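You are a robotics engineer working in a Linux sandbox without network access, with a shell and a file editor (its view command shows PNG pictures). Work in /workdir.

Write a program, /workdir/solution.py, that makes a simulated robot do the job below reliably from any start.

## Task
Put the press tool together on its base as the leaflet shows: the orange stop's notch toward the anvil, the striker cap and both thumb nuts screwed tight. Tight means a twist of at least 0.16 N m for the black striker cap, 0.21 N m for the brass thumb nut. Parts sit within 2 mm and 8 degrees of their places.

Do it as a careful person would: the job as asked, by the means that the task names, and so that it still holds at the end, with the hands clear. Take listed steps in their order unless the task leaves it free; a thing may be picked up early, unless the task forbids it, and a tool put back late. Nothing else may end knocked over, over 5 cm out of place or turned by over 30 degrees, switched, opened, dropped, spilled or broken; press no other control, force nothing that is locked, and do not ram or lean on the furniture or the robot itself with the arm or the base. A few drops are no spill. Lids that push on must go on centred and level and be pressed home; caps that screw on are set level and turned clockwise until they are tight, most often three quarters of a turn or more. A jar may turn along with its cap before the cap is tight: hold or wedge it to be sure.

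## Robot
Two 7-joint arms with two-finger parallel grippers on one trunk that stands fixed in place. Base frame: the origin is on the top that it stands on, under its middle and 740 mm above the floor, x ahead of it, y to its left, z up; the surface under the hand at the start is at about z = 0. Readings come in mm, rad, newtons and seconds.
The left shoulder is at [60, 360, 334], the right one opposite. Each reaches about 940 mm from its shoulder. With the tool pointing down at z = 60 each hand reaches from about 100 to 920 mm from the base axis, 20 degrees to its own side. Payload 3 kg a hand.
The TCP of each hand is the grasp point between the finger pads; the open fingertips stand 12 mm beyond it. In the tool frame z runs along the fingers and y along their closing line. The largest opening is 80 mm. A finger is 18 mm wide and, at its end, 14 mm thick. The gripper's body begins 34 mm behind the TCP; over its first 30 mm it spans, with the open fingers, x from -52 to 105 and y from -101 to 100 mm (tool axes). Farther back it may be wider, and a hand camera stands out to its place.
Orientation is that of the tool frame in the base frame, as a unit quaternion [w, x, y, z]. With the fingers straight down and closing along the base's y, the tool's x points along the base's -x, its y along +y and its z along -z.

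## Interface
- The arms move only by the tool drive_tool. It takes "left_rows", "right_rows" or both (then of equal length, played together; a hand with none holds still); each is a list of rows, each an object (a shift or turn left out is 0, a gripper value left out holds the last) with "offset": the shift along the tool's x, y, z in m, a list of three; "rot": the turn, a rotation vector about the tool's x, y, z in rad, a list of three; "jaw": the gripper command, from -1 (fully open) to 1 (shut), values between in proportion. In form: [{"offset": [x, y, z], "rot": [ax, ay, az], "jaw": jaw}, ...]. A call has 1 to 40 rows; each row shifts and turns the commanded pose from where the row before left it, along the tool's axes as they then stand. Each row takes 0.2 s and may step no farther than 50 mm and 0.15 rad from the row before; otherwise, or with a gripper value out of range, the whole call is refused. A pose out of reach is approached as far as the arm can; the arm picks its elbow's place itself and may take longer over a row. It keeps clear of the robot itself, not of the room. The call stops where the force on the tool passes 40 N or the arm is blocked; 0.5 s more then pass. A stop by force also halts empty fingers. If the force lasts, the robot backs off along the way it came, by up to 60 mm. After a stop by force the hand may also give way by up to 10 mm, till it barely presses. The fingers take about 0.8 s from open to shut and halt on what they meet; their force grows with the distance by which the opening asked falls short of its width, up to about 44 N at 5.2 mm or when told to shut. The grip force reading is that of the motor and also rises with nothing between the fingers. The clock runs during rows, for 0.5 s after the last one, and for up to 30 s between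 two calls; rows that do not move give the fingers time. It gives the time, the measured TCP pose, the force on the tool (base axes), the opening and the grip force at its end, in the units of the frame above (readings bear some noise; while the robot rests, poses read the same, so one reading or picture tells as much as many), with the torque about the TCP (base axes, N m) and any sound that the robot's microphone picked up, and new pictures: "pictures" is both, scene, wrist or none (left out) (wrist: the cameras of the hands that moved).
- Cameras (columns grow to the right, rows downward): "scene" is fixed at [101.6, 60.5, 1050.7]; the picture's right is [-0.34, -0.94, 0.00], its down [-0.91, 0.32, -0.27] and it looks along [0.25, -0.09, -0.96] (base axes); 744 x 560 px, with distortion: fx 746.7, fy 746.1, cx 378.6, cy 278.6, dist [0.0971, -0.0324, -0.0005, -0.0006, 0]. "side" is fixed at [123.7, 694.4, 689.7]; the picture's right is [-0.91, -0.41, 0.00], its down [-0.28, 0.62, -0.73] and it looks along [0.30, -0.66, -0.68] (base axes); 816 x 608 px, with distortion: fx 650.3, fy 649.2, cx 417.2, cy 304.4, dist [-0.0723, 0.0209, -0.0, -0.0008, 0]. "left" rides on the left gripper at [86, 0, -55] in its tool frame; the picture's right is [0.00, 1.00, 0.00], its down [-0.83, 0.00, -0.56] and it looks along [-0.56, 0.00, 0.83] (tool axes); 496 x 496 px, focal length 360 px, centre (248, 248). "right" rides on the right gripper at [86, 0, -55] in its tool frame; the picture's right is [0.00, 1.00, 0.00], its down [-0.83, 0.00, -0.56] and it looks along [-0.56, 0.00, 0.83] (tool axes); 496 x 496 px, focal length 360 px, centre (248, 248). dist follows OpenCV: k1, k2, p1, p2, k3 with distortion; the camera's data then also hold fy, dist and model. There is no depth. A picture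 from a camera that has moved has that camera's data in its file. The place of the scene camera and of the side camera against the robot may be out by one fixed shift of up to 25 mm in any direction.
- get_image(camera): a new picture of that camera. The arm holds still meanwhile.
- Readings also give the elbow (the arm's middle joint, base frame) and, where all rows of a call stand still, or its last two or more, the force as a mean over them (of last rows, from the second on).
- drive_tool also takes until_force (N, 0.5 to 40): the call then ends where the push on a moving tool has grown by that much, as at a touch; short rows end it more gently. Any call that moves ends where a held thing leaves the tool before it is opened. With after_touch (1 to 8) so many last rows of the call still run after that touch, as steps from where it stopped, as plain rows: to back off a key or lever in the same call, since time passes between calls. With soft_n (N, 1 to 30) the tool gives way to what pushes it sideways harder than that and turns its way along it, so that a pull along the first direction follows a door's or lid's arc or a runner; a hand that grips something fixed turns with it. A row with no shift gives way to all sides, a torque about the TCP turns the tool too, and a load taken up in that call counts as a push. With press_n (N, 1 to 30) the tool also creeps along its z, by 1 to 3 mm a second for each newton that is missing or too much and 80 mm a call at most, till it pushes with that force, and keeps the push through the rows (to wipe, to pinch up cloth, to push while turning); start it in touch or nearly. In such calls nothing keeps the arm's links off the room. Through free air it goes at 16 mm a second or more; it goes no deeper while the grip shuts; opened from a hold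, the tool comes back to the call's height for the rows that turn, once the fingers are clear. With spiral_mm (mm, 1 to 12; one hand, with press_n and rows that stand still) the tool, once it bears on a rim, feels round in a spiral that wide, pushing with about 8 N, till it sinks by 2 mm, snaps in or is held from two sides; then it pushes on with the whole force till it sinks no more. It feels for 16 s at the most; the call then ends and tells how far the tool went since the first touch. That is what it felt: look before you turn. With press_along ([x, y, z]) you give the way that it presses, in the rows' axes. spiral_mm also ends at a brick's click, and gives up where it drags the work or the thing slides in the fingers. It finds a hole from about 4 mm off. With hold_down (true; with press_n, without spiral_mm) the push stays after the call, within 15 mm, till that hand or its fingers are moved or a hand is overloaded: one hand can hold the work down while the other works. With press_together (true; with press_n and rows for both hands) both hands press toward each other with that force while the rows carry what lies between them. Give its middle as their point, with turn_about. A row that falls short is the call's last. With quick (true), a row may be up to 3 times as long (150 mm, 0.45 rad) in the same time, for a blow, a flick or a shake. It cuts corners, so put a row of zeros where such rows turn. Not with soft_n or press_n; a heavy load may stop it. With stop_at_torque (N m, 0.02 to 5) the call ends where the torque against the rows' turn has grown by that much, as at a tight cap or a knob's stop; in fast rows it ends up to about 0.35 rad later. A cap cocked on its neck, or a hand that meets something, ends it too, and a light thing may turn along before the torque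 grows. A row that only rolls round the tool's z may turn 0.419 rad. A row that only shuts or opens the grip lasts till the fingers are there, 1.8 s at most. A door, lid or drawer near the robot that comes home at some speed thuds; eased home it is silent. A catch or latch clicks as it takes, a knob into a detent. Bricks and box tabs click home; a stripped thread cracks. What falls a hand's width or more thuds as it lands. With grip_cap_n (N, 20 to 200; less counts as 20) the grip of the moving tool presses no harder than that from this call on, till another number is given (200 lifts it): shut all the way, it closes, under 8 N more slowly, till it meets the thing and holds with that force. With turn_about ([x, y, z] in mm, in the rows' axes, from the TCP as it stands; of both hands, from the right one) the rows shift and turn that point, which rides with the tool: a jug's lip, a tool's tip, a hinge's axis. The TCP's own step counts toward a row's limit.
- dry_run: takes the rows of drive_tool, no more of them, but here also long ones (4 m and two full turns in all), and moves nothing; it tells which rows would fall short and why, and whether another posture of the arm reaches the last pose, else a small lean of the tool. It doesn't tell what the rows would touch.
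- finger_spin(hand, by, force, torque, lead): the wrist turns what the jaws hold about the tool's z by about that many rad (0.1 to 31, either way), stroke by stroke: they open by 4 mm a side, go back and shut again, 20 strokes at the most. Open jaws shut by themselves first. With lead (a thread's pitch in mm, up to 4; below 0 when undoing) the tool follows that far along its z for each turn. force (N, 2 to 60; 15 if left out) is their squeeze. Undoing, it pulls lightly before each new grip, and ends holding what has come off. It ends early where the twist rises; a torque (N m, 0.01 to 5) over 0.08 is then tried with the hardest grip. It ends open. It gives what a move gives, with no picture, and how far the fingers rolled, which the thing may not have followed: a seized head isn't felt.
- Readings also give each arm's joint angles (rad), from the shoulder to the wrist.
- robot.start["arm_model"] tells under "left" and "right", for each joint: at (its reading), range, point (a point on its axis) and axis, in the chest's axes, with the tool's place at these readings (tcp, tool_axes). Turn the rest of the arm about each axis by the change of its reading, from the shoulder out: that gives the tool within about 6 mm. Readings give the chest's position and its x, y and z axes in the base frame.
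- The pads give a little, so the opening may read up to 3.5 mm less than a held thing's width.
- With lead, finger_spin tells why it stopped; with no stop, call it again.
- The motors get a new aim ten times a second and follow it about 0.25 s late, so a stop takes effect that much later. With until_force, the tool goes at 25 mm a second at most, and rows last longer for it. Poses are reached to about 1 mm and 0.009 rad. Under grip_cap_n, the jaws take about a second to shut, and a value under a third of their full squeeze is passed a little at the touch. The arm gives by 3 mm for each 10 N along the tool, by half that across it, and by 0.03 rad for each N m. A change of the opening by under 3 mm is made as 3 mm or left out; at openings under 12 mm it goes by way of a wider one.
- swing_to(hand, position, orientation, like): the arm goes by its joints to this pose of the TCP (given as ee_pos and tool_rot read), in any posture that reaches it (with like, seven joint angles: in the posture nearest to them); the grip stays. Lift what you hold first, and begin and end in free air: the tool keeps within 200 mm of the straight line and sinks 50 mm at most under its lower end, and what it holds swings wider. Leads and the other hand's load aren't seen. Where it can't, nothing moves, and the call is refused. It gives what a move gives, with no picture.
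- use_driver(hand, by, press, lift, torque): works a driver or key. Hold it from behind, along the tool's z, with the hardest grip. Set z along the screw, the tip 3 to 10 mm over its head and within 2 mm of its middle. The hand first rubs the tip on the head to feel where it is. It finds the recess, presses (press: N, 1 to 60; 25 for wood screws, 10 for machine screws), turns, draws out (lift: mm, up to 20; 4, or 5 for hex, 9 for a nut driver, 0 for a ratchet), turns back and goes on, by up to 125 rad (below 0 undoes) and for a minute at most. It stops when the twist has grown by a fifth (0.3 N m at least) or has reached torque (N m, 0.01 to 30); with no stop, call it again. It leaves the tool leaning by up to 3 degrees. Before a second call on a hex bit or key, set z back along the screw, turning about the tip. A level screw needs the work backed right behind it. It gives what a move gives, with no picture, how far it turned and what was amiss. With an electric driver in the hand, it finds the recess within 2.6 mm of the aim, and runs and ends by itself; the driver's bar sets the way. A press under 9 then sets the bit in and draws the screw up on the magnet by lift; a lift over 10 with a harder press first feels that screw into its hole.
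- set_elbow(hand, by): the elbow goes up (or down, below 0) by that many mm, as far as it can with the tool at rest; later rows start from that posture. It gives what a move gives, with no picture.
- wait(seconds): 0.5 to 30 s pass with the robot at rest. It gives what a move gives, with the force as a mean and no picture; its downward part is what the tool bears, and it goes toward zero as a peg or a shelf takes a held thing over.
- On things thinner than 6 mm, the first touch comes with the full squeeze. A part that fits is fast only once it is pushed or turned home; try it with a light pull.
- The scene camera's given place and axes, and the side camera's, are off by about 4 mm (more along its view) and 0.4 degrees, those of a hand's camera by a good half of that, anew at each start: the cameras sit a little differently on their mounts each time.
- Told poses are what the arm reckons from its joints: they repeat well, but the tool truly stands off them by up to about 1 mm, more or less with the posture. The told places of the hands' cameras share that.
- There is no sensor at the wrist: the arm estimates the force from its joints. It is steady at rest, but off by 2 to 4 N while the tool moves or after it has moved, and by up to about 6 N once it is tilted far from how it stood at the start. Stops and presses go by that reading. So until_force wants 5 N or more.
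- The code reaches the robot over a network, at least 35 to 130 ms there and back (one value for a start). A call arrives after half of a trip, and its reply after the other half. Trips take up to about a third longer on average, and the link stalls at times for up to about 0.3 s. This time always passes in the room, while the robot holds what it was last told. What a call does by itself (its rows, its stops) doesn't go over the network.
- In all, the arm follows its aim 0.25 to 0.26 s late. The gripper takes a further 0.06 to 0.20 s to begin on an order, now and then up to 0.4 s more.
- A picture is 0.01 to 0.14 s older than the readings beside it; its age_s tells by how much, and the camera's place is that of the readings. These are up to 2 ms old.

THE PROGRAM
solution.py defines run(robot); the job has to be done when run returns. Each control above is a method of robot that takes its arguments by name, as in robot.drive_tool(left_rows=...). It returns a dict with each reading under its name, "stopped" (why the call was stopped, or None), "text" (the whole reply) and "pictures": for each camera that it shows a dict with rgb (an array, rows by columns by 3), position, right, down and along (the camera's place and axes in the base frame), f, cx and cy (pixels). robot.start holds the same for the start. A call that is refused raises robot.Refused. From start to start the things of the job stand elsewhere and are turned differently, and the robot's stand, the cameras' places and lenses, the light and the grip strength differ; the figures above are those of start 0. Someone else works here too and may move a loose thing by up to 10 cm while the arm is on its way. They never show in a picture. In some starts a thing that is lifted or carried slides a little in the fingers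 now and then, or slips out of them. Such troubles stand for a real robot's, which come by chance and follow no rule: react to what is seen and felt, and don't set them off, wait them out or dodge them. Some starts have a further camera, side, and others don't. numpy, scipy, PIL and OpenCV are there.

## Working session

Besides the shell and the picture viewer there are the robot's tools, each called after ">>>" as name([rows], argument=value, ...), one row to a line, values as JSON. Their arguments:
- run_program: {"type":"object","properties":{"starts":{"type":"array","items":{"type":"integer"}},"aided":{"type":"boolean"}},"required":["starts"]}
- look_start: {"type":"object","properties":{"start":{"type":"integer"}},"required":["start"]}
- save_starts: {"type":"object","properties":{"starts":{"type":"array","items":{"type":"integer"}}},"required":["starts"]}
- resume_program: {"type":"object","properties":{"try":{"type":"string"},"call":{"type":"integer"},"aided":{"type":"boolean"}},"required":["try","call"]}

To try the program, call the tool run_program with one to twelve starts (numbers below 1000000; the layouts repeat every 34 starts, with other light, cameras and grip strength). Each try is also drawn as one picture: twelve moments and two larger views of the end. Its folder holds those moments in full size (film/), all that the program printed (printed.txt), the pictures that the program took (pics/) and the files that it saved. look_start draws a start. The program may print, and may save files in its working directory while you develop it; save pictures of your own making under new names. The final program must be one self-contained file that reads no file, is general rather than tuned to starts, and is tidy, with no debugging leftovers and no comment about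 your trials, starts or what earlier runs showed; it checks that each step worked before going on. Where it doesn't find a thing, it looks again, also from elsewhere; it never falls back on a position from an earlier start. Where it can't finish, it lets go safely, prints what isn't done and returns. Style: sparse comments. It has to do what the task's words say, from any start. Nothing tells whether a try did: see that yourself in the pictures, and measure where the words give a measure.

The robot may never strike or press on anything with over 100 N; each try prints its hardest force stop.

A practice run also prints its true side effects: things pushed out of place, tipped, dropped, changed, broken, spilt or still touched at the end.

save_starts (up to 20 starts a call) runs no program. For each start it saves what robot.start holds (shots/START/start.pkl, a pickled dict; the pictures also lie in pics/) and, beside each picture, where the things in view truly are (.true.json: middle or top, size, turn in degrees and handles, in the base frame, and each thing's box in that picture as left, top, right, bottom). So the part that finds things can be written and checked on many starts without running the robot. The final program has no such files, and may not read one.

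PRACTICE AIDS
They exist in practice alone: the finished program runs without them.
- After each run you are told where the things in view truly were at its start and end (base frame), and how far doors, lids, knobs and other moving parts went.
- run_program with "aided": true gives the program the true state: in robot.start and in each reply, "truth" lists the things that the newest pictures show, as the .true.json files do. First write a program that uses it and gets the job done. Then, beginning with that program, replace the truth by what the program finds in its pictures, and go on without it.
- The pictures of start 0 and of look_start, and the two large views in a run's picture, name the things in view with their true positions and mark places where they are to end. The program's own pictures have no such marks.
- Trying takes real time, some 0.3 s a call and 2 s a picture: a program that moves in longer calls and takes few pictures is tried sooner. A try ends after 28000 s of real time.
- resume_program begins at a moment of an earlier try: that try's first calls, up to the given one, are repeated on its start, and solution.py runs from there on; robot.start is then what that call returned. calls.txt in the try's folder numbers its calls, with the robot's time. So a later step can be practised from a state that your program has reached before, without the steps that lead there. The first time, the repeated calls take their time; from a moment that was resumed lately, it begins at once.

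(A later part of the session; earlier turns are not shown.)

```bash
cd /workdir; cat src/30_picture.py src/40_hand.py src/45_rig.py
```

```text
# ---------------------------------------------------------------- pictures and edge fitting

def sample(image, pixels, outside=0):
    """Image values at pixel positions of any batch shape."""
    flat = pixels.reshape(-1, 2).astype(np.float32)
    count = len(flat)
    flat = np.resize(flat, (count // 1024 + 1, 1024, 2))
    values = cv2.remap(image, flat, None, cv2.INTER_LINEAR, borderValue=(outside,) * 4)
    return values.reshape((-1,) + image.shape[2:])[:count].reshape(pixels.shape[:-1] + image.shape[2:])


def told_place(data):
    return Pose(data["position"], Rotation.from_matrix(np.c_[data["right"], data["down"], data["along"]]).as_matrix())


class Picture:
    """A camera picture with its colours taken relative to the green table top."""

    def __init__(self, data, place, table=None):
        self.place = place
        self.focal, self.centre = data["f"], vec(data["cx"], data["cy"]) - 0.5
        rgb = np.asarray(data["rgb"], np.float32)
        self.size = vec(*rgb.shape[1::-1])
        self.blockers = []
        coarse = np.dstack(np.meshgrid(*[np.arange(1.5, n, 4) for n in self.size]))
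        self.floor = self.onto(coarse, 0.0)
        self.open = self.rays(coarse)[..., 2] < -0.15
        smooth = cv2.GaussianBlur(rgb, (0, 0), 1.0)
        self.table = self.table_colour(smooth, table)
        log = np.log((smooth + 8) / (self.table + 8))
        self.colours = cv2.merge([log[..., 0] - log[..., 1], log[..., 2] - log[..., 1], log[..., 1]])
        r, g, b = cv2.split(cv2.GaussianBlur(rgb, (0, 0), 0.8) / self.table)
        channels = cv2.merge([(r + g + b) / 3, 1.5 * (r - g), 1.5 * (b - g)])
        dx, dy = (cv2.Scharr(channels, -1, *order) / 32 for order in ((1, 0), (0, 1)))
        self.tensor = cv2.merge([(dx * dx).sum(2), (dx * dy).sum(2), (dy * dy).sum(2)])

    def table_colour(self, smooth, known):
        colours = smooth[2::4, 2::4][self.open & (self.floor[..., 0] > -60) & (self.floor[..., 0] < 700)]
        chroma = np.log((colours[:, [0, 2]] + 8) / (colours[:, 1:2] + 8))
        if known is None:
            green = (chroma.mean(1) < -0.08) & (np.abs(chroma[:, 0] - chroma[:, 1]) < 0.25)
        else:
            green = np.linalg.norm(chroma - np.log((known[[0, 2]] + 8) / (known[1] + 8)), axis=1) < 0.06
        green &= colours[:, 1] > 50
        self.sees_table = green.sum() > 300
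        if not self.sees_table:
            return vec(135, 148, 127).astype(np.float32) if known is None else known
        level = np.median(colours[green, 1])
        red, blue = (level + 8) * np.exp(np.median(chroma[green], 0)) - 8
        return vec(red, level, blue).astype(np.float32)

    def project(self, points):
        local = (points - self.place.pos) @ self.place.rot
        depth = local[..., 2:]
        plane = np.where(depth > 0.3 * np.linalg.norm(local, axis=-1, keepdims=True),
                         local[..., :2] / np.maximum(depth, 1e-3), 9.0)
        return plane * self.focal + self.centre

    def rays(self, pixels):
        plane = (np.asarray(pixels, float) - self.centre) / self.focal
        return np.concatenate([plane, np.ones_like(plane[..., :1])], -1) @ self.place.rot.T

    def onto(self, pixels, z):
        """Where the pixels' rays meet a level plane."""
        rays = self.rays(pixels)
        return self.place.pos + rays * (z - self.place.pos[2]) / np.minimum(rays[..., 2:], -1e-3)

    def inside(self, pixels, margin=3):
        return ((pixels > margin) & (pixels < self.size - 1 - margin)).all(-1)

    def without(self, *things):
        """The same picture, leaving out of account whatever these things hide."""
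        view = copy.copy(self)
        for thing in things:
            hidden = thing.hides(self.floor.reshape(-1, 3), self.place.pos).reshape(self.open.shape)
            if hidden.any():
                view.blockers, view.open = view.blockers + [thing], view.open & ~hidden
        return view

    def shows(self, points):
        """Which points lie in the frame and behind nothing."""
        shown = self.inside(self.project(points))
        for thing in self.blockers if shown.any() else ():
            shown &= ~thing.hides(points, self.place.pos)
        return shown

    def mm_per_pixel(self, point):
        return max((point - self.place.pos) @ self.place.rot[:, 2], 1.0) / self.focal

    def edge_strength(self, pixels, normals):
        """Colour change across the given edge normals, less the change along them."""
        xx, xy, yy = np.moveaxis(sample(self.tensor, pixels), -1, 0)
        nx, ny = normals[..., 0], normals[..., 1]
        across = np.maximum(xx * nx * nx + 2 * xy * nx * ny + yy * ny * ny, 0)
        return np.sqrt(across) - np.sqrt(np.maximum(xx + yy - across, 0))

    def edges_of(self, shape, pose):
        """The visible edge points of a shape, their pixels and their normals in the picture."""
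        points, tangents = shape.edges(pose.inverse()(self.place.pos))
        points, tangents = pose(points), tangents @ pose.rot.T
        shown = self.shows(points)
        points, tangents = points[shown], tangents[shown]
        pixels = self.project(points)
        along = unit(self.project(points + 0.1 * tangents) - pixels)
        return points, pixels, np.c_[along[:, 1], -along[:, 0]]

    def find_edges(self, pixels, normals, reach):
        """Offsets in pixels to the nearest strong edges along the normals, and a weight for each."""
        steps = np.arange(-reach, reach + 0.01, 0.5)
        profile = self.edge_strength(pixels[:, None] + steps[:, None] * normals[:, None], normals[:, None])
        left, peak, right = profile[:, :-2], profile[:, 1:-1], profile[:, 2:]
        merit = np.where((peak >= left) & (peak > right), np.sqrt(np.clip(peak, 0, 0.25)), 0)
        merit = merit * np.exp(-0.5 * (steps[1:-1] / (0.6 * reach)) ** 2)
        best = np.arange(len(pixels)), merit.argmax(1)
        left, peak, right = left[best], peak[best], right[best]
        offset = steps[1:-1][best[1]] + 0.25 * (left - right) / np.minimum(left - 2 * peak + right, -1e-6)
        weight = np.clip((peak - 0.008) / 0.03, 0, 1) * (merit[best] > 0)
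        return np.where(weight > 0, offset, 0), weight


def freedoms(shifts=(), turns=()):
    """Directions in which a fit may move a thing, each scaled by how far it is likely to go."""
    return np.array([np.r_[s, 0, 0, 0] for s in shifts] + [np.r_[0, 0, 0, t] for t in turns], float).T


def on_table(shape, spread=20.0):
    return freedoms(spread * np.eye(3)[:2], [] if shape.round else [UP * spread / shape.radius])


class Fit:
    """Moves a shape until its edges lie on edges of the pictures.

    `share` is the part of the visible edge points that found an edge, `count` their number
    and `error` the likely error along each freedom, as a part of its scale.
    """

    def __init__(self, shape, pose, pictures, free, reaches, pivot=None, anchor=None):
        pivot = shape.height / 2 * UP if pivot is None else pivot
        anchor = anchor or pose
        centre = anchor(pivot)
        state = np.linalg.pinv(free) @ np.r_[pose(pivot) - centre, to_rotvec(pose.rot @ anchor.rot.T)]
        for reach in np.repeat(reaches, 2):
            rows, offsets, weights = [], [], []
            for picture in pictures:
                points, pixels, normals = picture.edges_of(shape, pose)
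                offset, weight = picture.find_edges(pixels, normals, reach)
                slope = np.stack([((picture.project(points + 0.1 * e) - pixels) * normals).sum(1) * 10 for e in np.eye(3)], 1)
                rows.append(np.c_[slope, np.cross(points - pose(pivot), slope)] @ free)
                offsets.append(offset)
                weights.append(weight)
            rows, offsets, weights = map(np.concatenate, (rows, offsets, weights))
            step = np.zeros(len(state))
            for scale in reach * vec(0.5, 0.35, 0.25, 0.25):
                trust = weights / (1 + ((offsets - rows @ step) / scale) ** 2) ** 2 / (2 * scale) ** 2
                normal = rows.T @ (rows * trust[:, None]) + np.eye(len(state))
                step = np.linalg.solve(normal, rows.T @ (trust * offsets) - state)
            state += step
            change = free @ state
            rot = from_rotvec(change[3:]) @ anchor.rot
            pose = Pose(centre + change[:3] - rot @ pivot, rot)
        self.pose, self.count = pose, len(offsets)
        self.share = (np.minimum(2 * weights, 1) * (np.abs(offsets - rows @ step) < 1.1)).sum() / max(self.count, 1)
        self.error = np.sqrt(np.diag(np.linalg.inv(normal)))


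def slide(shape, pose, pictures, shifts):
    """The pose after that shift, of those given, which lays the shape's edges best on the pictures' edges."""
    total = -1e-3 * np.linalg.norm(shifts, axis=1)
    for picture in pictures:
        points, _, normals = picture.edges_of(shape, pose)
        every = len(points) // 90 + 1
        points, normals = points[::every], normals[::every]
        strength = picture.edge_strength(picture.project(points + shifts[:, None]), normals)
        total += np.tanh(strength / 0.04).sum(1)
    return pose.moved(shifts[total.argmax()])


def grid(radius, step, axes=np.eye(3)[:2]):
    line = np.arange(-int(radius / step), int(radius / step) + 1) * step
    cells = np.stack(np.meshgrid(*[line] * len(axes)), -1).reshape(-1, len(axes))
    return cells[np.linalg.norm(cells, axis=1) <= radius] @ np.asarray(axes)


# ---------------------------------------------------------------- hands

CAMERA_MOUNT = Pose((86, 0, -55), rot_y(-np.arcsin(0.5623)) @ rot_z(np.pi / 2))
OPEN = 80.0
OPEN_PADS = Shape([], [stroke(*[(x, s * y, z) for x, y, z in line], step=0.7) for s in (1, -1) for line in (
    ((8.7, 43.5, 9.5), (8.7, 49, 9.5)), ((8.7, 49.4, 9), (8.7, 49.5, -3)), ((6, 49.3, -4.8), (-7.5, 49.3, -4.8)),
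    ((-10.15, 49, -4.8), (-10.15, 41, -4.8)), ((-8.7, 40.15, -4), (-8.7, 40.15, 1)))])


def finger_shape(gap):
    return Shape([Solid(half, (outer - inner) / 2, 0, z0, z1, y=s * (gap + inner + outer) / 2) for s in (1, -1)
                  for half, inner, outer, z0, z1 in ((9, 0, 15.5, -5, 12), (10, 9, 22, -14, -4), (10.5, 12, 27, -34, -13))])


class Links:
    """An arm as a chain of balls that hide things in pictures."""

    def __init__(self, balls):
        self.balls = balls

    def hides(self, points, eye):
        centres, length = self.balls[:, :3] - eye, np.linalg.norm(points - eye, axis=1, keepdims=True)
        along = (points - eye) / length @ centres.T
        return ((along > 0) & (along < length) & ((centres ** 2).sum(1) - along ** 2 < self.balls[:, 3] ** 2)).any(1)


class Hand:
    """One arm with its gripper and camera."""

    def __init__(self, rig, name):
        self.rig, self.name = rig, name
        self.arm = Arm(rig.reading["arm_model"][name], rig.reading["chest position"])
        self.aim = self.pose
        self.mount, self.mount_share = CAMERA_MOUNT, 0.5
        self.table = None
        self.load = None

    def read(self, key):
        return np.array(self.rig.reading[f"{self.name}_{key}"], float)

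    @property
    def pose(self):
        return Pose(self.read("ee_pos"), Rotation.from_quat(np.roll(self.read("tool_rot"), -1)).as_matrix())

    @property
    def q(self):
        return self.read("joint angles") * self.arm.signs

    @property
    def gap(self):
        return float(self.read("finger_gap"))

    def balls(self):
        return hand_balls(self.gap, self.load)

    def rows(self, start, poses, step):
        rows = []
        for goal in poses:
            length, angle = start.apart(goal)
            count = int(max(length / step, angle / 0.13)) + 1
            for i in range(count):
                a, b = start.toward(goal, i / count), start.toward(goal, (i + 1) / count)
                change = a.inverse() @ b
                rows.append({"offset": (change.pos / 1000).tolist(), "rot": to_rotvec(change.rot).tolist()})
            start = goal
        return rows

    def drive(self, rows, goal=None, **options):
        """Plays rows; returns why they stopped early, or None."""
        for first in range(0, len(rows), 40):
            stopped = self.rig.call("drive_tool", **{f"{self.name}_rows": rows[first:first + 40]}, **options)
            if stopped:
                break
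        if not stopped and goal and np.any(np.greater(goal.apart(self.pose), (7, 0.08))):
            stopped = "fell short"
        self.aim = self.pose if stopped or goal is None else goal
        return stopped

    def move(self, *poses, step=30.0, gap=None, **options):
        """Goes through poses on straight lines."""
        rows = self.rows(self.aim, poses, step)
        if gap is not None:
            rows[0]["jaw"] = 1 - gap / 40
        return self.drive(rows, poses[-1], **options)

    def must_move(self, *poses, **options):
        stopped = self.move(*poses, **options)
        if stopped:
            raise Trouble(f"the {self.name} hand did not get through: {stopped}")

    def shift(self, by, **options):
        return self.move(self.aim.moved(by), **options)

    def roll(self, angle, feed, **options):
        """Turns the tool about its z while feeding along it."""
        count = int(abs(angle) / 0.41) + 1
        rows = [{"rot": [0, 0, angle / count], "offset": [0, 0, feed / count / 1000]}] * count
        return self.drive(rows, self.aim @ flat_pose(0, 0, feed, angle), **options)

    def roll_to(self, pose):
        change = self.aim.inverse() @ pose
        if self.roll(change.yaw, change.pos[2]):
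            raise Trouble(f"the {self.name} hand could not roll back")

    def settle(self, pose, point=(0, 0, 0)):
        """Corrects the aim until a point of the tool stands where the pose puts it."""
        for tolerance in (0.5, 0.7):
            now = self.pose
            miss, turn = pose(point) - now(point), to_rotvec(pose.rot @ now.rot.T)
            if np.linalg.norm(miss * (1, 1, 0.5)) < tolerance and np.linalg.norm(turn) < 0.012:
                break
            rot = from_rotvec(0.8 * turn) @ self.aim.rot
            self.must_move(Pose(self.aim(point) + 0.7 * miss - rot @ point, rot))

    def set_jaws(self, gap):
        self.drive([{"jaw": 1 - min(gap, OPEN) / 40}], self.aim)

    def swing(self, q):
        pose = self.arm.tool(q)
        stopped = self.rig.call("swing_to", hand=self.name, position=pose.pos.tolist(), like=(q * self.arm.signs).tolist(),
                                orientation=np.roll(Rotation.from_matrix(pose.rot).as_quat(), 1).tolist())
        self.aim = self.pose if stopped else pose
        return stopped

    def calibrate(self, data):
        """Finds where the camera sits from the dark outlines of the open pads."""
        grey = np.mean(data["rgb"], axis=2)
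        around = np.concatenate([(8.7, y, 2) + grid(9, 1.0, np.eye(3)[1:]) for y in (45, -45)])
        levels = sample(cv2.blur(grey, (3, 3)), Picture(data, CAMERA_MOUNT).project(around))
        for dark in np.maximum(np.percentile(levels, (25, 40)), 5):
            outlines = Picture(dict(data, rgb=np.dstack([50 * np.clip(grey / dark, 1.2, 2.2)] * 3)), CAMERA_MOUNT)
            guess = slide(OPEN_PADS, Pose(), [outlines], grid(9.5, 0.7, np.eye(3)))
            fit = Fit(OPEN_PADS, guess, [outlines], freedoms(5 * np.eye(3)), (4, 3, 2.5))
            if fit.share > self.mount_share:
                self.mount, self.mount_share = CAMERA_MOUNT.moved(-fit.pose.pos), fit.share

    def picture(self, data=None):
        """A picture whose camera place follows from the tool's; `tool` holds the tool's pose."""
        data = data or self.rig.robot.get_image(camera=self.name)["pictures"][self.name]
        if self.gap > OPEN - 0.4 and self.mount_share < 0.93:
            self.calibrate(data)
        tool = Pose(self.read("ee_pos"), told_place(data).rot @ CAMERA_MOUNT.rot.T)
        picture = Picture(data, tool @ self.mount, self.table)
        if picture.sees_table:
            self.table = picture.table
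        picture.tool = tool
        robot = [Thing("fingers", tool, shape=finger_shape(self.gap))] + MAST
        for hand in self.rig.hands:
            links = body_balls(hand.arm, hand.q)
            robot += [Links(links[:FIRST_WRIST] if hand is self else links), arm_mount(hand.arm.shoulder, 0)]
        return picture.without(*robot)


class Leg:
    """Poses that a hand runs through with a given opening, and the pose of the part at the last of them.

    Once it is planned, `hand` is the hand and `q` its posture at the first pose.
    """

    def __init__(self, cost, poses, gap, part=None):
        self.cost, self.poses, self.gap, self.part = cost, poses, gap, part
        self.hand = self.q = None


def best_leg(planner, hand, options, limit=np.inf):
    """The cheapest of the legs that the arm can run, or None."""
    best = None
    for option in sorted(options, key=lambda leg: leg.cost):
        if option.cost + 0.6 > limit:
            break
        found = planner.reach(option.poses, hand_balls(option.gap), hand.q)
        if found and found[0] + option.cost < limit:
            best = copy.copy(option)
            best.cost, best.hand, best.q = found[0] + option.cost, hand, found[1]
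            limit = best.cost
    return best


class Rig:
    """The robot, its latest readings and what it knows of the room."""

    def __init__(self, robot):
        self.robot, self.reading = robot, dict(robot.start)
        self.hands = [Hand(self, name) for name in ("left", "right")]
        self.room = Room()
        self.rng = np.random.default_rng(0)

    def call(self, control, **arguments):
        """Runs a control; returns why it was stopped or refused, or None."""
        try:
            reply = getattr(self.robot, control)(**arguments)
        except self.robot.Refused as refusal:
            return f"refused: {refusal}"
        self.reading.update(reply)
        return reply["stopped"]

    def other(self, hand):
        return self.hands[hand is self.hands[0]]

    def planner(self, hand, skip=(), as_it_stands=False):
        other = self.other(hand)
        return Planner(hand.arm, self.room, other.arm, other.q if as_it_stands else None, skip)

    def make_way(self, hand, postures):
        """Parks the other arm, if need be, clear of the postures that this one is to take."""
        other = self.other(hand)
        wanted = np.concatenate([body_balls(hand.arm, q) for q in [hand.q] + list(postures)])

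        def room_left(q):
            balls = body_balls(other.arm, q)[FIRST_UPPER + 3:]
            apart = np.linalg.norm(balls[:, None, :3] - wanted[:, :3], axis=-1) - balls[:, 3:] - wanted[:, 3]
            return min(apart.min(), 130)

        best = room_left(other.q) + 30
        if best < 130 or other.pose.pos[2] < 300:
            clear = self.planner(other).gap(np.array(PARKED), other.balls()) > 20
            for q in sorted(itertools.compress(PARKED, clear), key=lambda q: -room_left(q)):
                if (room_left(q) > best or other.pose.pos[2] < 300) and self.swing(other, q):
                    break

    def swing(self, hand, goal):
        """Takes an arm to a posture by a clear way; False if there is none."""
        for _ in range(4):
            if np.abs(hand.q - goal).max() < 0.03:
                return True
            route = self.planner(hand, as_it_stands=True).route(hand.q, goal, hand.balls(), self.rng)
            if route is None:
                return False
            for q in route:
                stopped = hand.swing(q)
                if stopped and not stopped.startswith("refused"):
                    raise Trouble(f"the {hand.name} arm was stopped on its way: {stopped}")
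                if stopped or q is not route[-1] and np.abs(hand.arm.balls(hand.q) - hand.arm.balls(q)).max() > 40:
                    break
            else:
                return True
        return False

    def go(self, hand, goal, later=()):
        self.make_way(hand, [goal, *later])
        if not self.swing(hand, goal):
            raise Trouble(f"the {hand.name} arm finds no clear way")

    def look_at(self, target, distance, bearing=None, hands=None):
        """A list with a picture of a spot, looking along the bearing if an arm can; empty if no arm gets there."""
        options = []
        for lean, yaw in itertools.product((-0.3, 0.0), np.arange(12) * np.pi / 6):
            rot = rot_z(yaw) @ TOOL_DOWN @ rot_y(lean)
            tool = Pose(target - rot @ CAMERA_MOUNT(distance * UP), rot)
            options.append(Leg(0 if bearing is None else 1.5 * abs(wrap(yaw - bearing)), [tool], OPEN))
        legs = [best_leg(self.planner(hand), hand, options) for hand in hands or self.hands if not hand.load]
        for leg in sorted(filter(None, legs), key=lambda leg: leg.cost):
            self.make_way(leg.hand, [leg.q])
            if self.swing(leg.hand, leg.q):
                return [leg.hand.picture()]
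        return []
```

```bash
cd /workdir; cat src/50_find.py src/60_carry.py
```

```text
# ---------------------------------------------------------------- finding things

def ramp(values, zero, one):
    return np.clip((values - zero) / (one - zero), 0, 1)


# Tints rate a colour from 0 to 1; r, b and light are log ratios, all 0 for the table's green.
def green(r, b, light):
    return ramp(np.hypot(r, b), 0.085, 0.045) * ramp(light, -1.1, -0.8)


def steel(r, b, light):
    return ramp(r + b, 0.08, 0.15) * ramp(np.hypot(r - 0.12, b - 0.11), 0.2, 0.12) * ramp(light, -0.75, -0.5)


def brass(r, b, light):
    return ramp(-b - 1.3 * r + 0.5 * np.maximum(light, 0), 0.0, 0.15) * ramp(-b, 0.08, 0.2) * ramp(r, 0.58, 0.46)


def orange(r, b, light):
    return ramp(r + 0.5 * np.maximum(light, 0), 0.45, 0.55) * ramp(b / np.maximum(r, 0.1), -0.45, -0.7)


def red(r, b, light):
    return ramp(r, 0.5, 0.8) * ramp(b / np.maximum(r, 0.1), -0.5, -0.3)


def blue(r, b, light):
    return ramp(b - r, 0.15, 0.35)


def black(r, b, light):
    dark = np.maximum(ramp(light, -0.7, -0.95), ramp(light, -0.2, -0.45) * ramp(b, 0.06, 0.1))
    return dark * ramp(np.hypot(r - 0.05, b - 0.1), 0.3, 0.2)


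def wood(r, b, light):
    return ramp(np.hypot(r - 0.35, b + 0.19), 0.22, 0.13)


def paper(r, b, light):
    return (1 - green(r, b, light)) * ramp(light, -0.8, -0.5)


class Look:
    """How a kind of thing shows from above: its tint, the part that bears it and the height of that."""

    def __init__(self, tint, level, face=None, foot=0.0):
        self.tint, self.level, self.face, self.foot = tint, level, face, foot

    def unlike_surroundings(self, *colour):
        return np.maximum(self.tint(*colour), 0.4 * (1 - green(*colour)))


LOOKS = {
    "leaflet": Look(paper, 0, Shape([Solid(210, 55, 0, -1, 0, y=55)])),
    "base": Look(steel, 24, Shape([Solid(85, 52, 6, 22, 24)])),
    "plate": Look(red, 13, foot=8), "stripper": Look(steel, 8, foot=14), "stop": Look(orange, 11),
    "rack": Look(wood, 7), "block": Look(wood, 19), "anvil": Look(brass, 15), "nut": Look(brass, 13),
    "cap": Look(black, 15), "collar": Look(black, 18), "spring": Look(blue, 22),
    "punch": Look(steel, 67, Shape([drum(9.9, 66, 67)])), "dowel": Look(steel, 34, Shape([drum(3.9, 33, 34)])),
}


class Patch:
    """A level rectangle of square cells on which pictures are laid; rows run along y."""

    def __init__(self, low, high, step):
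        self.low, self.step = np.array(low[:2], float), step
        self.size = tuple(int(n) + 1 for n in (np.array(high[:2]) - self.low) / step)
        self.x, self.y = (self.low[i] + step * np.arange(self.size[i]) for i in (0, 1))

    def lay(self, picture, image, z):
        scale = image.shape[1] / picture.size[0]
        lens = np.diag([picture.focal * scale] * 2 + [1.0])
        lens[:2, 2] = (picture.centre + 0.5) * scale - 0.5
        cells = np.c_[self.step * np.eye(3)[:, :2], np.r_[self.low, z] - picture.place.pos]
        return cv2.warpPerspective(image.astype(np.float32), lens @ picture.place.rot.T @ cells, self.size,
                                   flags=cv2.INTER_LINEAR | cv2.WARP_INVERSE_MAP)

    def fuse(self, pictures, tints, z):
        """Whether any picture shows each cell, and the means of tints over those that do."""
        sums = np.zeros((1 + len(tints),) + self.size[::-1], np.float32)
        for picture in pictures:
            rows, columns = np.nonzero(self.lay(picture, picture.open, z) > 0.9)
            away = (self.x[columns] - picture.place.pos[0]) ** 2 + (self.y[rows] - picture.place.pos[1]) ** 2
            share = (1e5 / (away + picture.place.pos[2] ** 2)) ** 2
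            colour = self.lay(picture, picture.colours, z)[rows, columns].T
            sums[:, rows, columns] += [share] + [share * tint(*colour) for tint in tints]
        seen = sums[0] > 0.01
        return seen, *(seen * sums[1:] / np.maximum(sums[0], 0.01))


def candidates(kind, pictures, low, high, count):
    """Poses within a rectangle where the kind's tint fills its outline and ends there, best first."""
    look = LOOKS[kind]
    face = look.face or SHAPES[kind]
    step = max(face.radius / (25 if kind == "rack" else 14), min(face.radius / 4, 3.0))
    margin = face.radius + 5 * step
    patch = Patch(np.subtract(low, margin), np.add(high, margin), step)
    _, like, unlike = patch.fuse(pictures, [look.tint, look.unlike_surroundings], look.foot + look.level)
    line = np.arange(-int(margin / step), int(margin / step) + 1) * step
    cells = np.dstack(np.meshgrid(line, line) + (np.full((len(line),) * 2, look.level - 0.5),))
    yaws = [0.0] if face.round else -np.pi / 2 + np.arange(-5, 6) * 0.07 if kind == "leaflet" else np.arange(0, np.pi, 0.105)
    size = [fft.next_fast_len(n, real=True) for n in like.shape]
    spectra = fft.rfft2(np.float32([like, -unlike]), size)
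    scores = []
    for yaw in yaws:
        away = face.distance(cells @ rot_z(yaw))[::-1, ::-1]
        kernels = np.float32([mask / mask.sum() for mask in (away < 0, (away > step) & (away < 3.5 * step))])
        score = fft.irfft2((spectra * fft.rfft2(kernels, size)).sum(0), size)
        scores.append(np.roll(score, -(len(line) // 2), (0, 1))[:like.shape[0], :like.shape[1]])
    best, which = np.max(scores, 0), np.argmax(scores, 0)
    best *= (patch.x > low[0]) & (patch.x < high[0]) & (patch.y[:, None] > low[1]) & (patch.y[:, None] < high[1])
    found, least = [], max(0.08, 0.25 * best.max())
    while len(found) < count and best.max() > least:
        row, column = np.unravel_index(best.argmax(), best.shape)
        found.append(flat_pose(patch.x[column], patch.y[row], look.foot, yaws[which[row, column]]))
        best[np.hypot(patch.x - patch.x[column], patch.y[:, None] - patch.y[row]) < max(0.8 * face.radius, 24)] = 0
    return found


def tint_shares(kind, pose, pictures):
    """How much of the kind's tint lies within its outline, how little of it looks like bare table
    round it, and how many whole views of it that rests on."""
    look, shape = LOOKS[kind], SHAPES[kind]
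    face = look.face if look.face and kind != "leaflet" else shape
    inverse, size = pose.inverse(), np.hypot(face.radius, face.height / 2) + 8
    within, around, views = [[]], [[]], 0.0
    for picture in pictures:
        eye = picture.place.pos
        points = pose(np.mean([s.centre for s in face.solids], 0)) + grid(size, size / 16, picture.place.rot.T[:2])
        shown = picture.shows(points + 0.3 * size * unit(eye - points))
        if shown.any():
            inner, close, near = (face.hides(inverse(2 * points - eye), inverse(eye), grow) for grow in (-0.4, 2, 8))
            colour = sample(picture.colours, picture.project(points))
            within.append(look.tint(*colour[inner & shown].T))
            around.append(look.unlike_surroundings(*colour[near & ~close & shown].T))
            views += (inner & shown).sum() / max(inner.sum(), 1)
    return *(values.sum() / max(len(values), 1) for values in map(np.concatenate, (within, around))), views


class Sighting(Thing):
    """A thing fitted to pictures from a guess of its pose, with a score from 0 to 1.

    The guess is first slid by up to `spread` along the given axes, level ones if there are none.
    """

    def __init__(self, kind, guess, pictures, spread=8.0, free=None, axes=np.eye(3)[:2], pivot=None):
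        shape = SHAPES[kind]
        views = sorted(((len(p.edges_of(shape, guess)[0]) / np.linalg.norm(p.place.pos - guess.pos) ** 2, p)
                        for p in pictures), key=lambda view: -view[0])
        pictures = [p for worth, p in views[:3] if worth >= 0.1 * views[0][0]]
        fine = max(pictures[0].mm_per_pixel(guess(shape.height * UP)), 0.2)
        guess = slide(shape, guess, pictures, grid(spread, max(1.5 * fine, spread / 12 * (len(axes) > 1)), axes))
        reaches = (5, 3, 2.5) if shape.round else (np.clip(spread / fine, 8, 16), 8, 5, 3, 2.5)
        self.fit = Fit(shape, guess, pictures, on_table(shape) if free is None else free, reaches, pivot)
        super().__init__(kind, self.fit.pose, 1.0 + 1.5 * fine)
        self.cover = self.fit.count / len(shape.edges(self.pose.inverse()(pictures[0].place.pos))[0])
        self.tinted, self.crowded, _ = tint_shares(kind, self.pose, pictures)
        self.score = self.fit.share * ramp(self.tinted - 0.7 * self.crowded, 0, 0.5) * ramp(self.cover, 0, 0.6)


def plate_sighting(kind, guess, pictures, spread):
    """The best fit of a plate that lies level on the rack or the table, or else aslant."""
    eye = min((p.place.pos for p in pictures), key=lambda pos: np.linalg.norm(pos - guess.pos))
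    ray = (eye - guess.pos) / (eye - guess.pos)[2]
    tries = [Sighting(kind, flat_pose(*(guess.pos + (z - guess.pos[2]) * ray), guess.yaw), pictures, spread)
             for z in (RACK_TOP, 0)]
    for roll in (0, 0.3, -0.3) if max(t.score for t in tries) < 0.8 else ():
        slant = Sighting(kind, guess @ Pose(rot=rot_x(roll)), pictures, spread, freedoms(15 * np.eye(3), 0.3 * np.eye(3)))
        lowest = slant.pose(SHAPES[kind].solids[0].outline(8.0)[0])[:, 2].min()
        slant.pose = slant.pose.moved(max(-lowest, 0) * ray)
        slant.score *= 0.88 if kind == "plate" else 0.75
        tries.append(slant)
    return max(tries, key=lambda t: t.score)


def best_sighting(kind, guess, pictures):
    """The best fit near a guess, over the ways in which the kind may lie there."""
    if kind == "leaflet":
        return Sighting(kind, guess @ Pose(rot=rot_x(LEAFLET_LEAN)), pictures, 35.0)
    if kind in ("plate", "stripper"):
        return plate_sighting(kind, guess, pictures, 10.0)
    turns = (0, np.pi) if kind in ("base", "stop", "block") else (0,)
    tries = [Sighting(kind, guess @ flat_pose(0, 0, 0, turn), pictures) for turn in turns]
    if kind == "stop" and max(t.score for t in tries) < 0.6:
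        tries += [Sighting(kind, guess @ flat_pose(0, 0, 0, turn + off), pictures, 20.0)
                  for turn in turns for off in (-0.25, 0, 0.25)]
    return max(tries, key=lambda t: t.score)


def dowels_in(block, pictures):
    tries = [Sighting("dowel", block.pose @ flat_pose(x, 0, 6), pictures, 3.0) for x in BLOCK_HOLES]
    return sorted((t for t in tries if t.tinted > 0.3), key=lambda t: -t.tinted)


STOCK = (("leaflet", "leaflet"), ("base",), ("plate",), ("stripper",), ("block",), ("rack",), ("stop",),
         ("anvil", "nut", "nut"), ("cap", "collar", "collar"), ("spring", "spring"), ("punch",), ("dowel", "dowel"))


def inventory(room, pictures, wanted):
    """Adds wanted things to the room, large ones first so that they explain what lies behind them."""
    floor = np.concatenate([p.floor[p.open][:, :2] for p in pictures] + [np.zeros((0, 2))])
    low = np.maximum(floor.min(0, initial=1e3), (-50, room.right_wall))
    high = np.minimum(floor.max(0, initial=-1e3), (room.back_wall, 720))
    pictures = [p.without(*room.things) for p in pictures if (low < high).all()]
    for group in STOCK if pictures else ():
        count = sum(wanted[kind] for kind in set(group))
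        seen = [best_sighting(kind, pose, pictures) for kind in set(group) - {"dowel"} if wanted[kind]
                for pose in candidates(kind, pictures, low, high, count + 1)]
        seen = sorted((s for s in seen if s.score > 0.35), key=lambda s: -s.score)
        if "dowel" in group and count:
            seen = [dowel for block in room.of("block") for dowel in dowels_in(block, pictures)]
        found = []
        for thing in seen:
            if wanted[thing.kind] and all(np.linalg.norm(thing.middle - t.middle) > 20 for t in found):
                wanted[thing.kind] -= 1
                found.append(thing)
        room.things += found
        pictures = [p.without(*found) for p in pictures]


def leaflet_stand(leaflet):
    steps = [Solid(210, 100 - y / 2, 0, 0, (y - 4) * np.tan(LEAFLET_LEAN), y=100 + y / 2) for y in (35, 70, 105, 135)]
    return fixture(steps, flat_pose(*leaflet.pose.pos, leaflet.pose.yaw), 6.0)


def clutter(room, pictures):
    """Boxes round whatever else covers the table."""
    patch = Patch((120, room.right_wall + 25), (room.back_wall - 40, 720), 4.0)
    seen, bare = patch.fuse([p.without(*room.things) for p in pictures], [green], 15.0)
    covered = cv2.morphologyEx(np.uint8(seen & (bare < 0.15)), cv2.MORPH_OPEN, np.ones((6, 6)))
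    boxes = map(cv2.minAreaRect, cv2.findContours(covered, cv2.RETR_EXTERNAL, cv2.CHAIN_APPROX_SIMPLE)[0])
    return [Thing("clutter", flat_pose(*(patch.low + patch.step * vec(*middle)), 0, np.radians(angle)), 4.0,
                  Shape([Solid(*(patch.step * vec(*size) / 2), 0, 0, 45)])) for middle, size, angle in boxes]


def table_reach(pictures, axis, known):
    """How far beyond what is known the green top reaches, toward the back (axis 0) or the right (axis 1)."""
    patch = Patch(*(((known - 30, -1100), (900, 700)) if axis == 0 else ((0, known - 500), (680, known + 30))), 5.0)
    seen, value = patch.fuse(pictures, [green], 0.0)
    share = value.sum(axis) / np.maximum(seen.sum(axis), 25)
    places, share = (patch.x, share) if axis == 0 else (patch.y[::-1], share[::-1])
    ends = np.flatnonzero(share < (0.12, 0.3)[axis])
    return places[max(ends[0] - 1, 0)] if len(ends) else places[-1]


def sweep(rig, shift=0.0):
    """Pictures of the whole top from the hand cameras."""
    left, right = rig.hands
    count = int((400 - rig.room.right_wall) / 290)
    pictures = []
    for k, y in enumerate(np.linspace(rig.room.right_wall + 190, 310, count + 1) + shift):
        for x, bearing in ((170, np.pi), (490, 0))[::1 - 2 * (k % 2)]:
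            pictures += rig.look_at(vec(x, y, 0), 440, bearing + shift / 200, [left if y > 60 else right])
    return pictures


def survey(rig):
    """Finds where the top ends, keeping high above whatever may stand on it; returns its pictures."""
    room, right = rig.room, rig.hands[1]
    room.right_wall = min(room.right_wall, right.pose.pos[1] - 110)
    for hand in rig.hands:
        hand.picture(rig.robot.start["pictures"][hand.name])
        hand.shift(max(370 - hand.pose.pos[2], 0) * UP, gap=OPEN)
    room.things = [fixture([Solid(200, 1500, 0, 0, 290)], flat_pose(640, 0), 0),
                   fixture([Solid(500, 1500, 0, 0, 130)], flat_pose(300, 0), 0)]
    pictures = []
    for _ in range(4):
        known = room.right_wall
        pictures += rig.look_at(vec(380, known + 30, 0), 440, -np.pi / 2, [right])
        room.right_wall = min(known, table_reach(pictures, 1, known))
        if room.right_wall > known - 170:
            break
    pictures += sweep(rig)
    room.back_wall = max(room.back_wall, table_reach(pictures, 0, room.back_wall))
    room.things = []
    return pictures


# ---------------------------------------------------------------- grips and seats

class Grip:
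    """A way to hold a part: the tool's pose in the part's frame, the fingertips reaching down to `floor`."""

    def __init__(self, width, floor, lean=0.0, yaw=0.0, along=0.0, cost=0.0, askew=0.0):
        height = floor + 12 * np.cos(lean) + 9 * abs(np.sin(lean))
        self.tool = Pose(rot=rot_x(askew)) @ Pose((along, 0, height), rot_z(yaw) @ TOOL_DOWN @ rot_y(lean))
        self.width, self.askew = width, askew
        self.cost = cost + (1.0 + 1.5 * abs(lean) if lean else 0) + 6 * abs(askew)


LEANS = (0.0, 0.35, -0.3, 0.6, 0.85)
GRIPS = {
    "anvil": [Grip(30, 12, lean) for lean in LEANS],
    "dowel": [Grip(8, 18, lean) for lean in LEANS],
    "stop": [Grip(72, 2, lean, yaw) for lean in LEANS for yaw in (np.pi / 2, -np.pi / 2)]
    + [Grip(22, 2, lean, yaw, along, 1.0) for lean in LEANS[:3] for yaw in (0, np.pi) for along in (24, -24)],
    "collar": [Grip(26, 14, lean) for lean in LEANS],
    "stripper": [Grip(36, 1, lean, 0, along, abs(along) / 20) for lean in LEANS[:3] for along in (-2, 25, -25)],
    "spring": [Grip(26, 20, lean) for lean in LEANS],
    "plate": [Grip(46, 2, lean, 0, along, abs(along) / 15) for lean in LEANS[:4] for along in (0, 25, -25)],
    "punch": [Grip(20, 57, lean) for lean in LEANS],
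    "cap": [Grip(38, 5, lean) for lean in LEANS],
    "nut": [Grip(32, 6, lean) for lean in LEANS],
}
# A plate that lies aslant leaves no room under its low side for a finger square to it.
ASKEW_GRIPS = [Grip(48, 1, lean, 0, along, abs(along) / 15, askew) for lean in LEANS[:3]
               for along in (0, 20, -20, 35, -35) for askew in (0.15, -0.15, 0.3, -0.3)]


def equivalents(kind, pose):
    """The poses in which a part looks the same as in this one."""
    count = 24 if SHAPES[kind].round else 1 if kind == "stop" else 2
    return [pose @ flat_pose(0, 0, 0, 2 * np.pi * k / count) for k in range(count)]


class Load(Thing):
    """A part in the fingers; its pose is in the tool's frame."""

    def __init__(self, kind, pose, grip):
        super().__init__(kind, pose)
        self.width, self.askew = grip.width, grip.askew


class Seat:
    """Where a part belongs, in the base's frame.

    Its foot first meets the work at height `entry`; the fingers may let go `drops` above the seat.
    """

    def __init__(self, kind, x, y, z, entry, drops=(0,), torque=None):
        self.kind, self.pose, self.depth = kind, flat_pose(x, y, z), entry - z
        self.drops, self.torque = drops, torque
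        self.part, self.tight = None, False


def leaflet_seats():
    sides = (-1, 1)
    return [
        Seat("anvil", 0, 0, 14, BASE_TOP),
        *(Seat("dowel", s * DOWEL_X, DOWEL_Y, 14, BASE_TOP) for s in sides),
        Seat("stop", 0, DOWEL_Y - 2, BASE_TOP, 48),
        *(Seat("collar", s * POST_X, 0, BASE_TOP, POST_TOP, (41, 47)) for s in sides),
        Seat("stripper", 0, 0, 50, POST_TOP, (0, 10, 22, 34)),
        *(Seat("spring", s * POST_X, 0, 58, POST_TOP, (2, 8, 16)) for s in sides),
        Seat("plate", 0, 0, 90, POST_TOP),
        Seat("punch", 0, 0, 51.5, 110, (0, 4)),
        Seat("cap", 0, 0, 105, 119, (4,), 0.16),
        *(Seat("nut", s * POST_X, 0, 104, POST_TOP, (8.8,), 0.21) for s in sides),
    ]


HOVER = 18.0


def ways_in(tool):
    """Extra costs and poses by which to come down to a tool pose."""
    yield 0.0, [tool.moved(25 * UP - 35 * tool.rot[:, 2]), tool.moved(25 * UP), tool]
    yield 1.0, [tool.moved(28 * UP), tool]


def plan_pick(rig, hand, part, grip, limit=np.inf):
    options = [Leg(extra + cost, poses, min(grip.width + spare, OPEN), pose)
               for spare, extra in ((22, 0.0), (9, 1.0)) for pose in equivalents(part.kind, part.pose)
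               for cost, poses in ways_in(pose @ grip.tool)]
    return best_leg(rig.planner(hand, skip=[part]), hand, options, limit)


def plan_place(rig, hand, load, base, seat, skip=()):
    """The leg that brings a load down to its seat; a plate first stops aside, where it doesn't hide the base."""
    planner, gap, options = rig.planner(hand, skip), min(load.width + 8, OPEN), []
    for drop, pose in itertools.product(seat.drops, equivalents(seat.kind, base.pose @ seat.pose)):
        tool, cost = pose @ load.pose.inverse(), 0.1 * (drop - seat.drops[0])
        poses = [tool.moved((seat.depth + HOVER) * UP), tool.moved(drop * UP)]
        sides = (1, -1) if seat.kind in ("stripper", "plate") else ()
        for aside in (poses[0].moved(105 * s * pose.rot[:, 1]) for s in sides):
            if planner.hand_gap(aside.pos[None], aside.rot[None], hand_balls(gap, load)) > 8:
                options.append(Leg(cost, [aside] + poses, gap, pose))
        options.append(Leg(cost + 2.0 * bool(sides), poses, gap, pose))
    return best_leg(planner, hand, options)


def plan_rest(rig, hand, load, spot, skip=()):
    """The leg that sets a load down upright on a spot of the table."""
    held = Pose(load.pose.pos, load.pose.rot @ rot_x(load.askew / 2))
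    options = [Leg(cost, poses, min(load.width + 14, OPEN), pose)
               for pose in (flat_pose(*spot, 0, k * np.pi / 6) for k in range(12))
               for cost, poses in ways_in(pose.moved(25 * abs(load.askew) * UP) @ held.inverse())]
    return best_leg(rig.planner(hand, skip), hand, options)


def free_spots(room, radius, near, skip=()):
    """Spots of bare table with room for a part and the fingers, roomy ones near a place first."""
    spots = np.array([(x, y, 5.0) for x in range(200, 500, 25) for y in np.arange(room.right_wall + 130, 480, 25)])
    things = [t for t in room.things if t not in skip] + [arm_mount((60, y), 80.0) for y in (360, -360)]
    space = np.min([t.distance(spots) for t in things], axis=0) - radius
    merit = np.where(space > 22, np.minimum(space, 90) - 0.15 * np.linalg.norm(spots - near, axis=1), -np.inf)
    while merit.max() > -np.inf:
        spot = spots[merit.argmax()]
        merit[np.linalg.norm(spots - spot, axis=1) < 70] = -np.inf
        yield spot[:2]


def plan_turn(rig, part):
    """The leg that brings a hand down round a screwed part and rolls it by one stroke."""
    grip = GRIPS[part.kind][0]
    for sweep in (2.4, 1.2, 0.6):
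        tools = [pose @ grip.tool for pose in equivalents(part.kind, part.pose)]
        options = [Leg(0.0, [tool.moved(45 * UP), tool, tool @ flat_pose(0, 0, 0, sweep)], grip.width + 8) for tool in tools]
        legs = [best_leg(rig.planner(hand, [part]), hand, options) for hand in rig.hands]
        if any(legs):
            return min(filter(None, legs), key=lambda leg: leg.cost), sweep
    raise Trouble(f"no hand can turn the {part.kind}")
```

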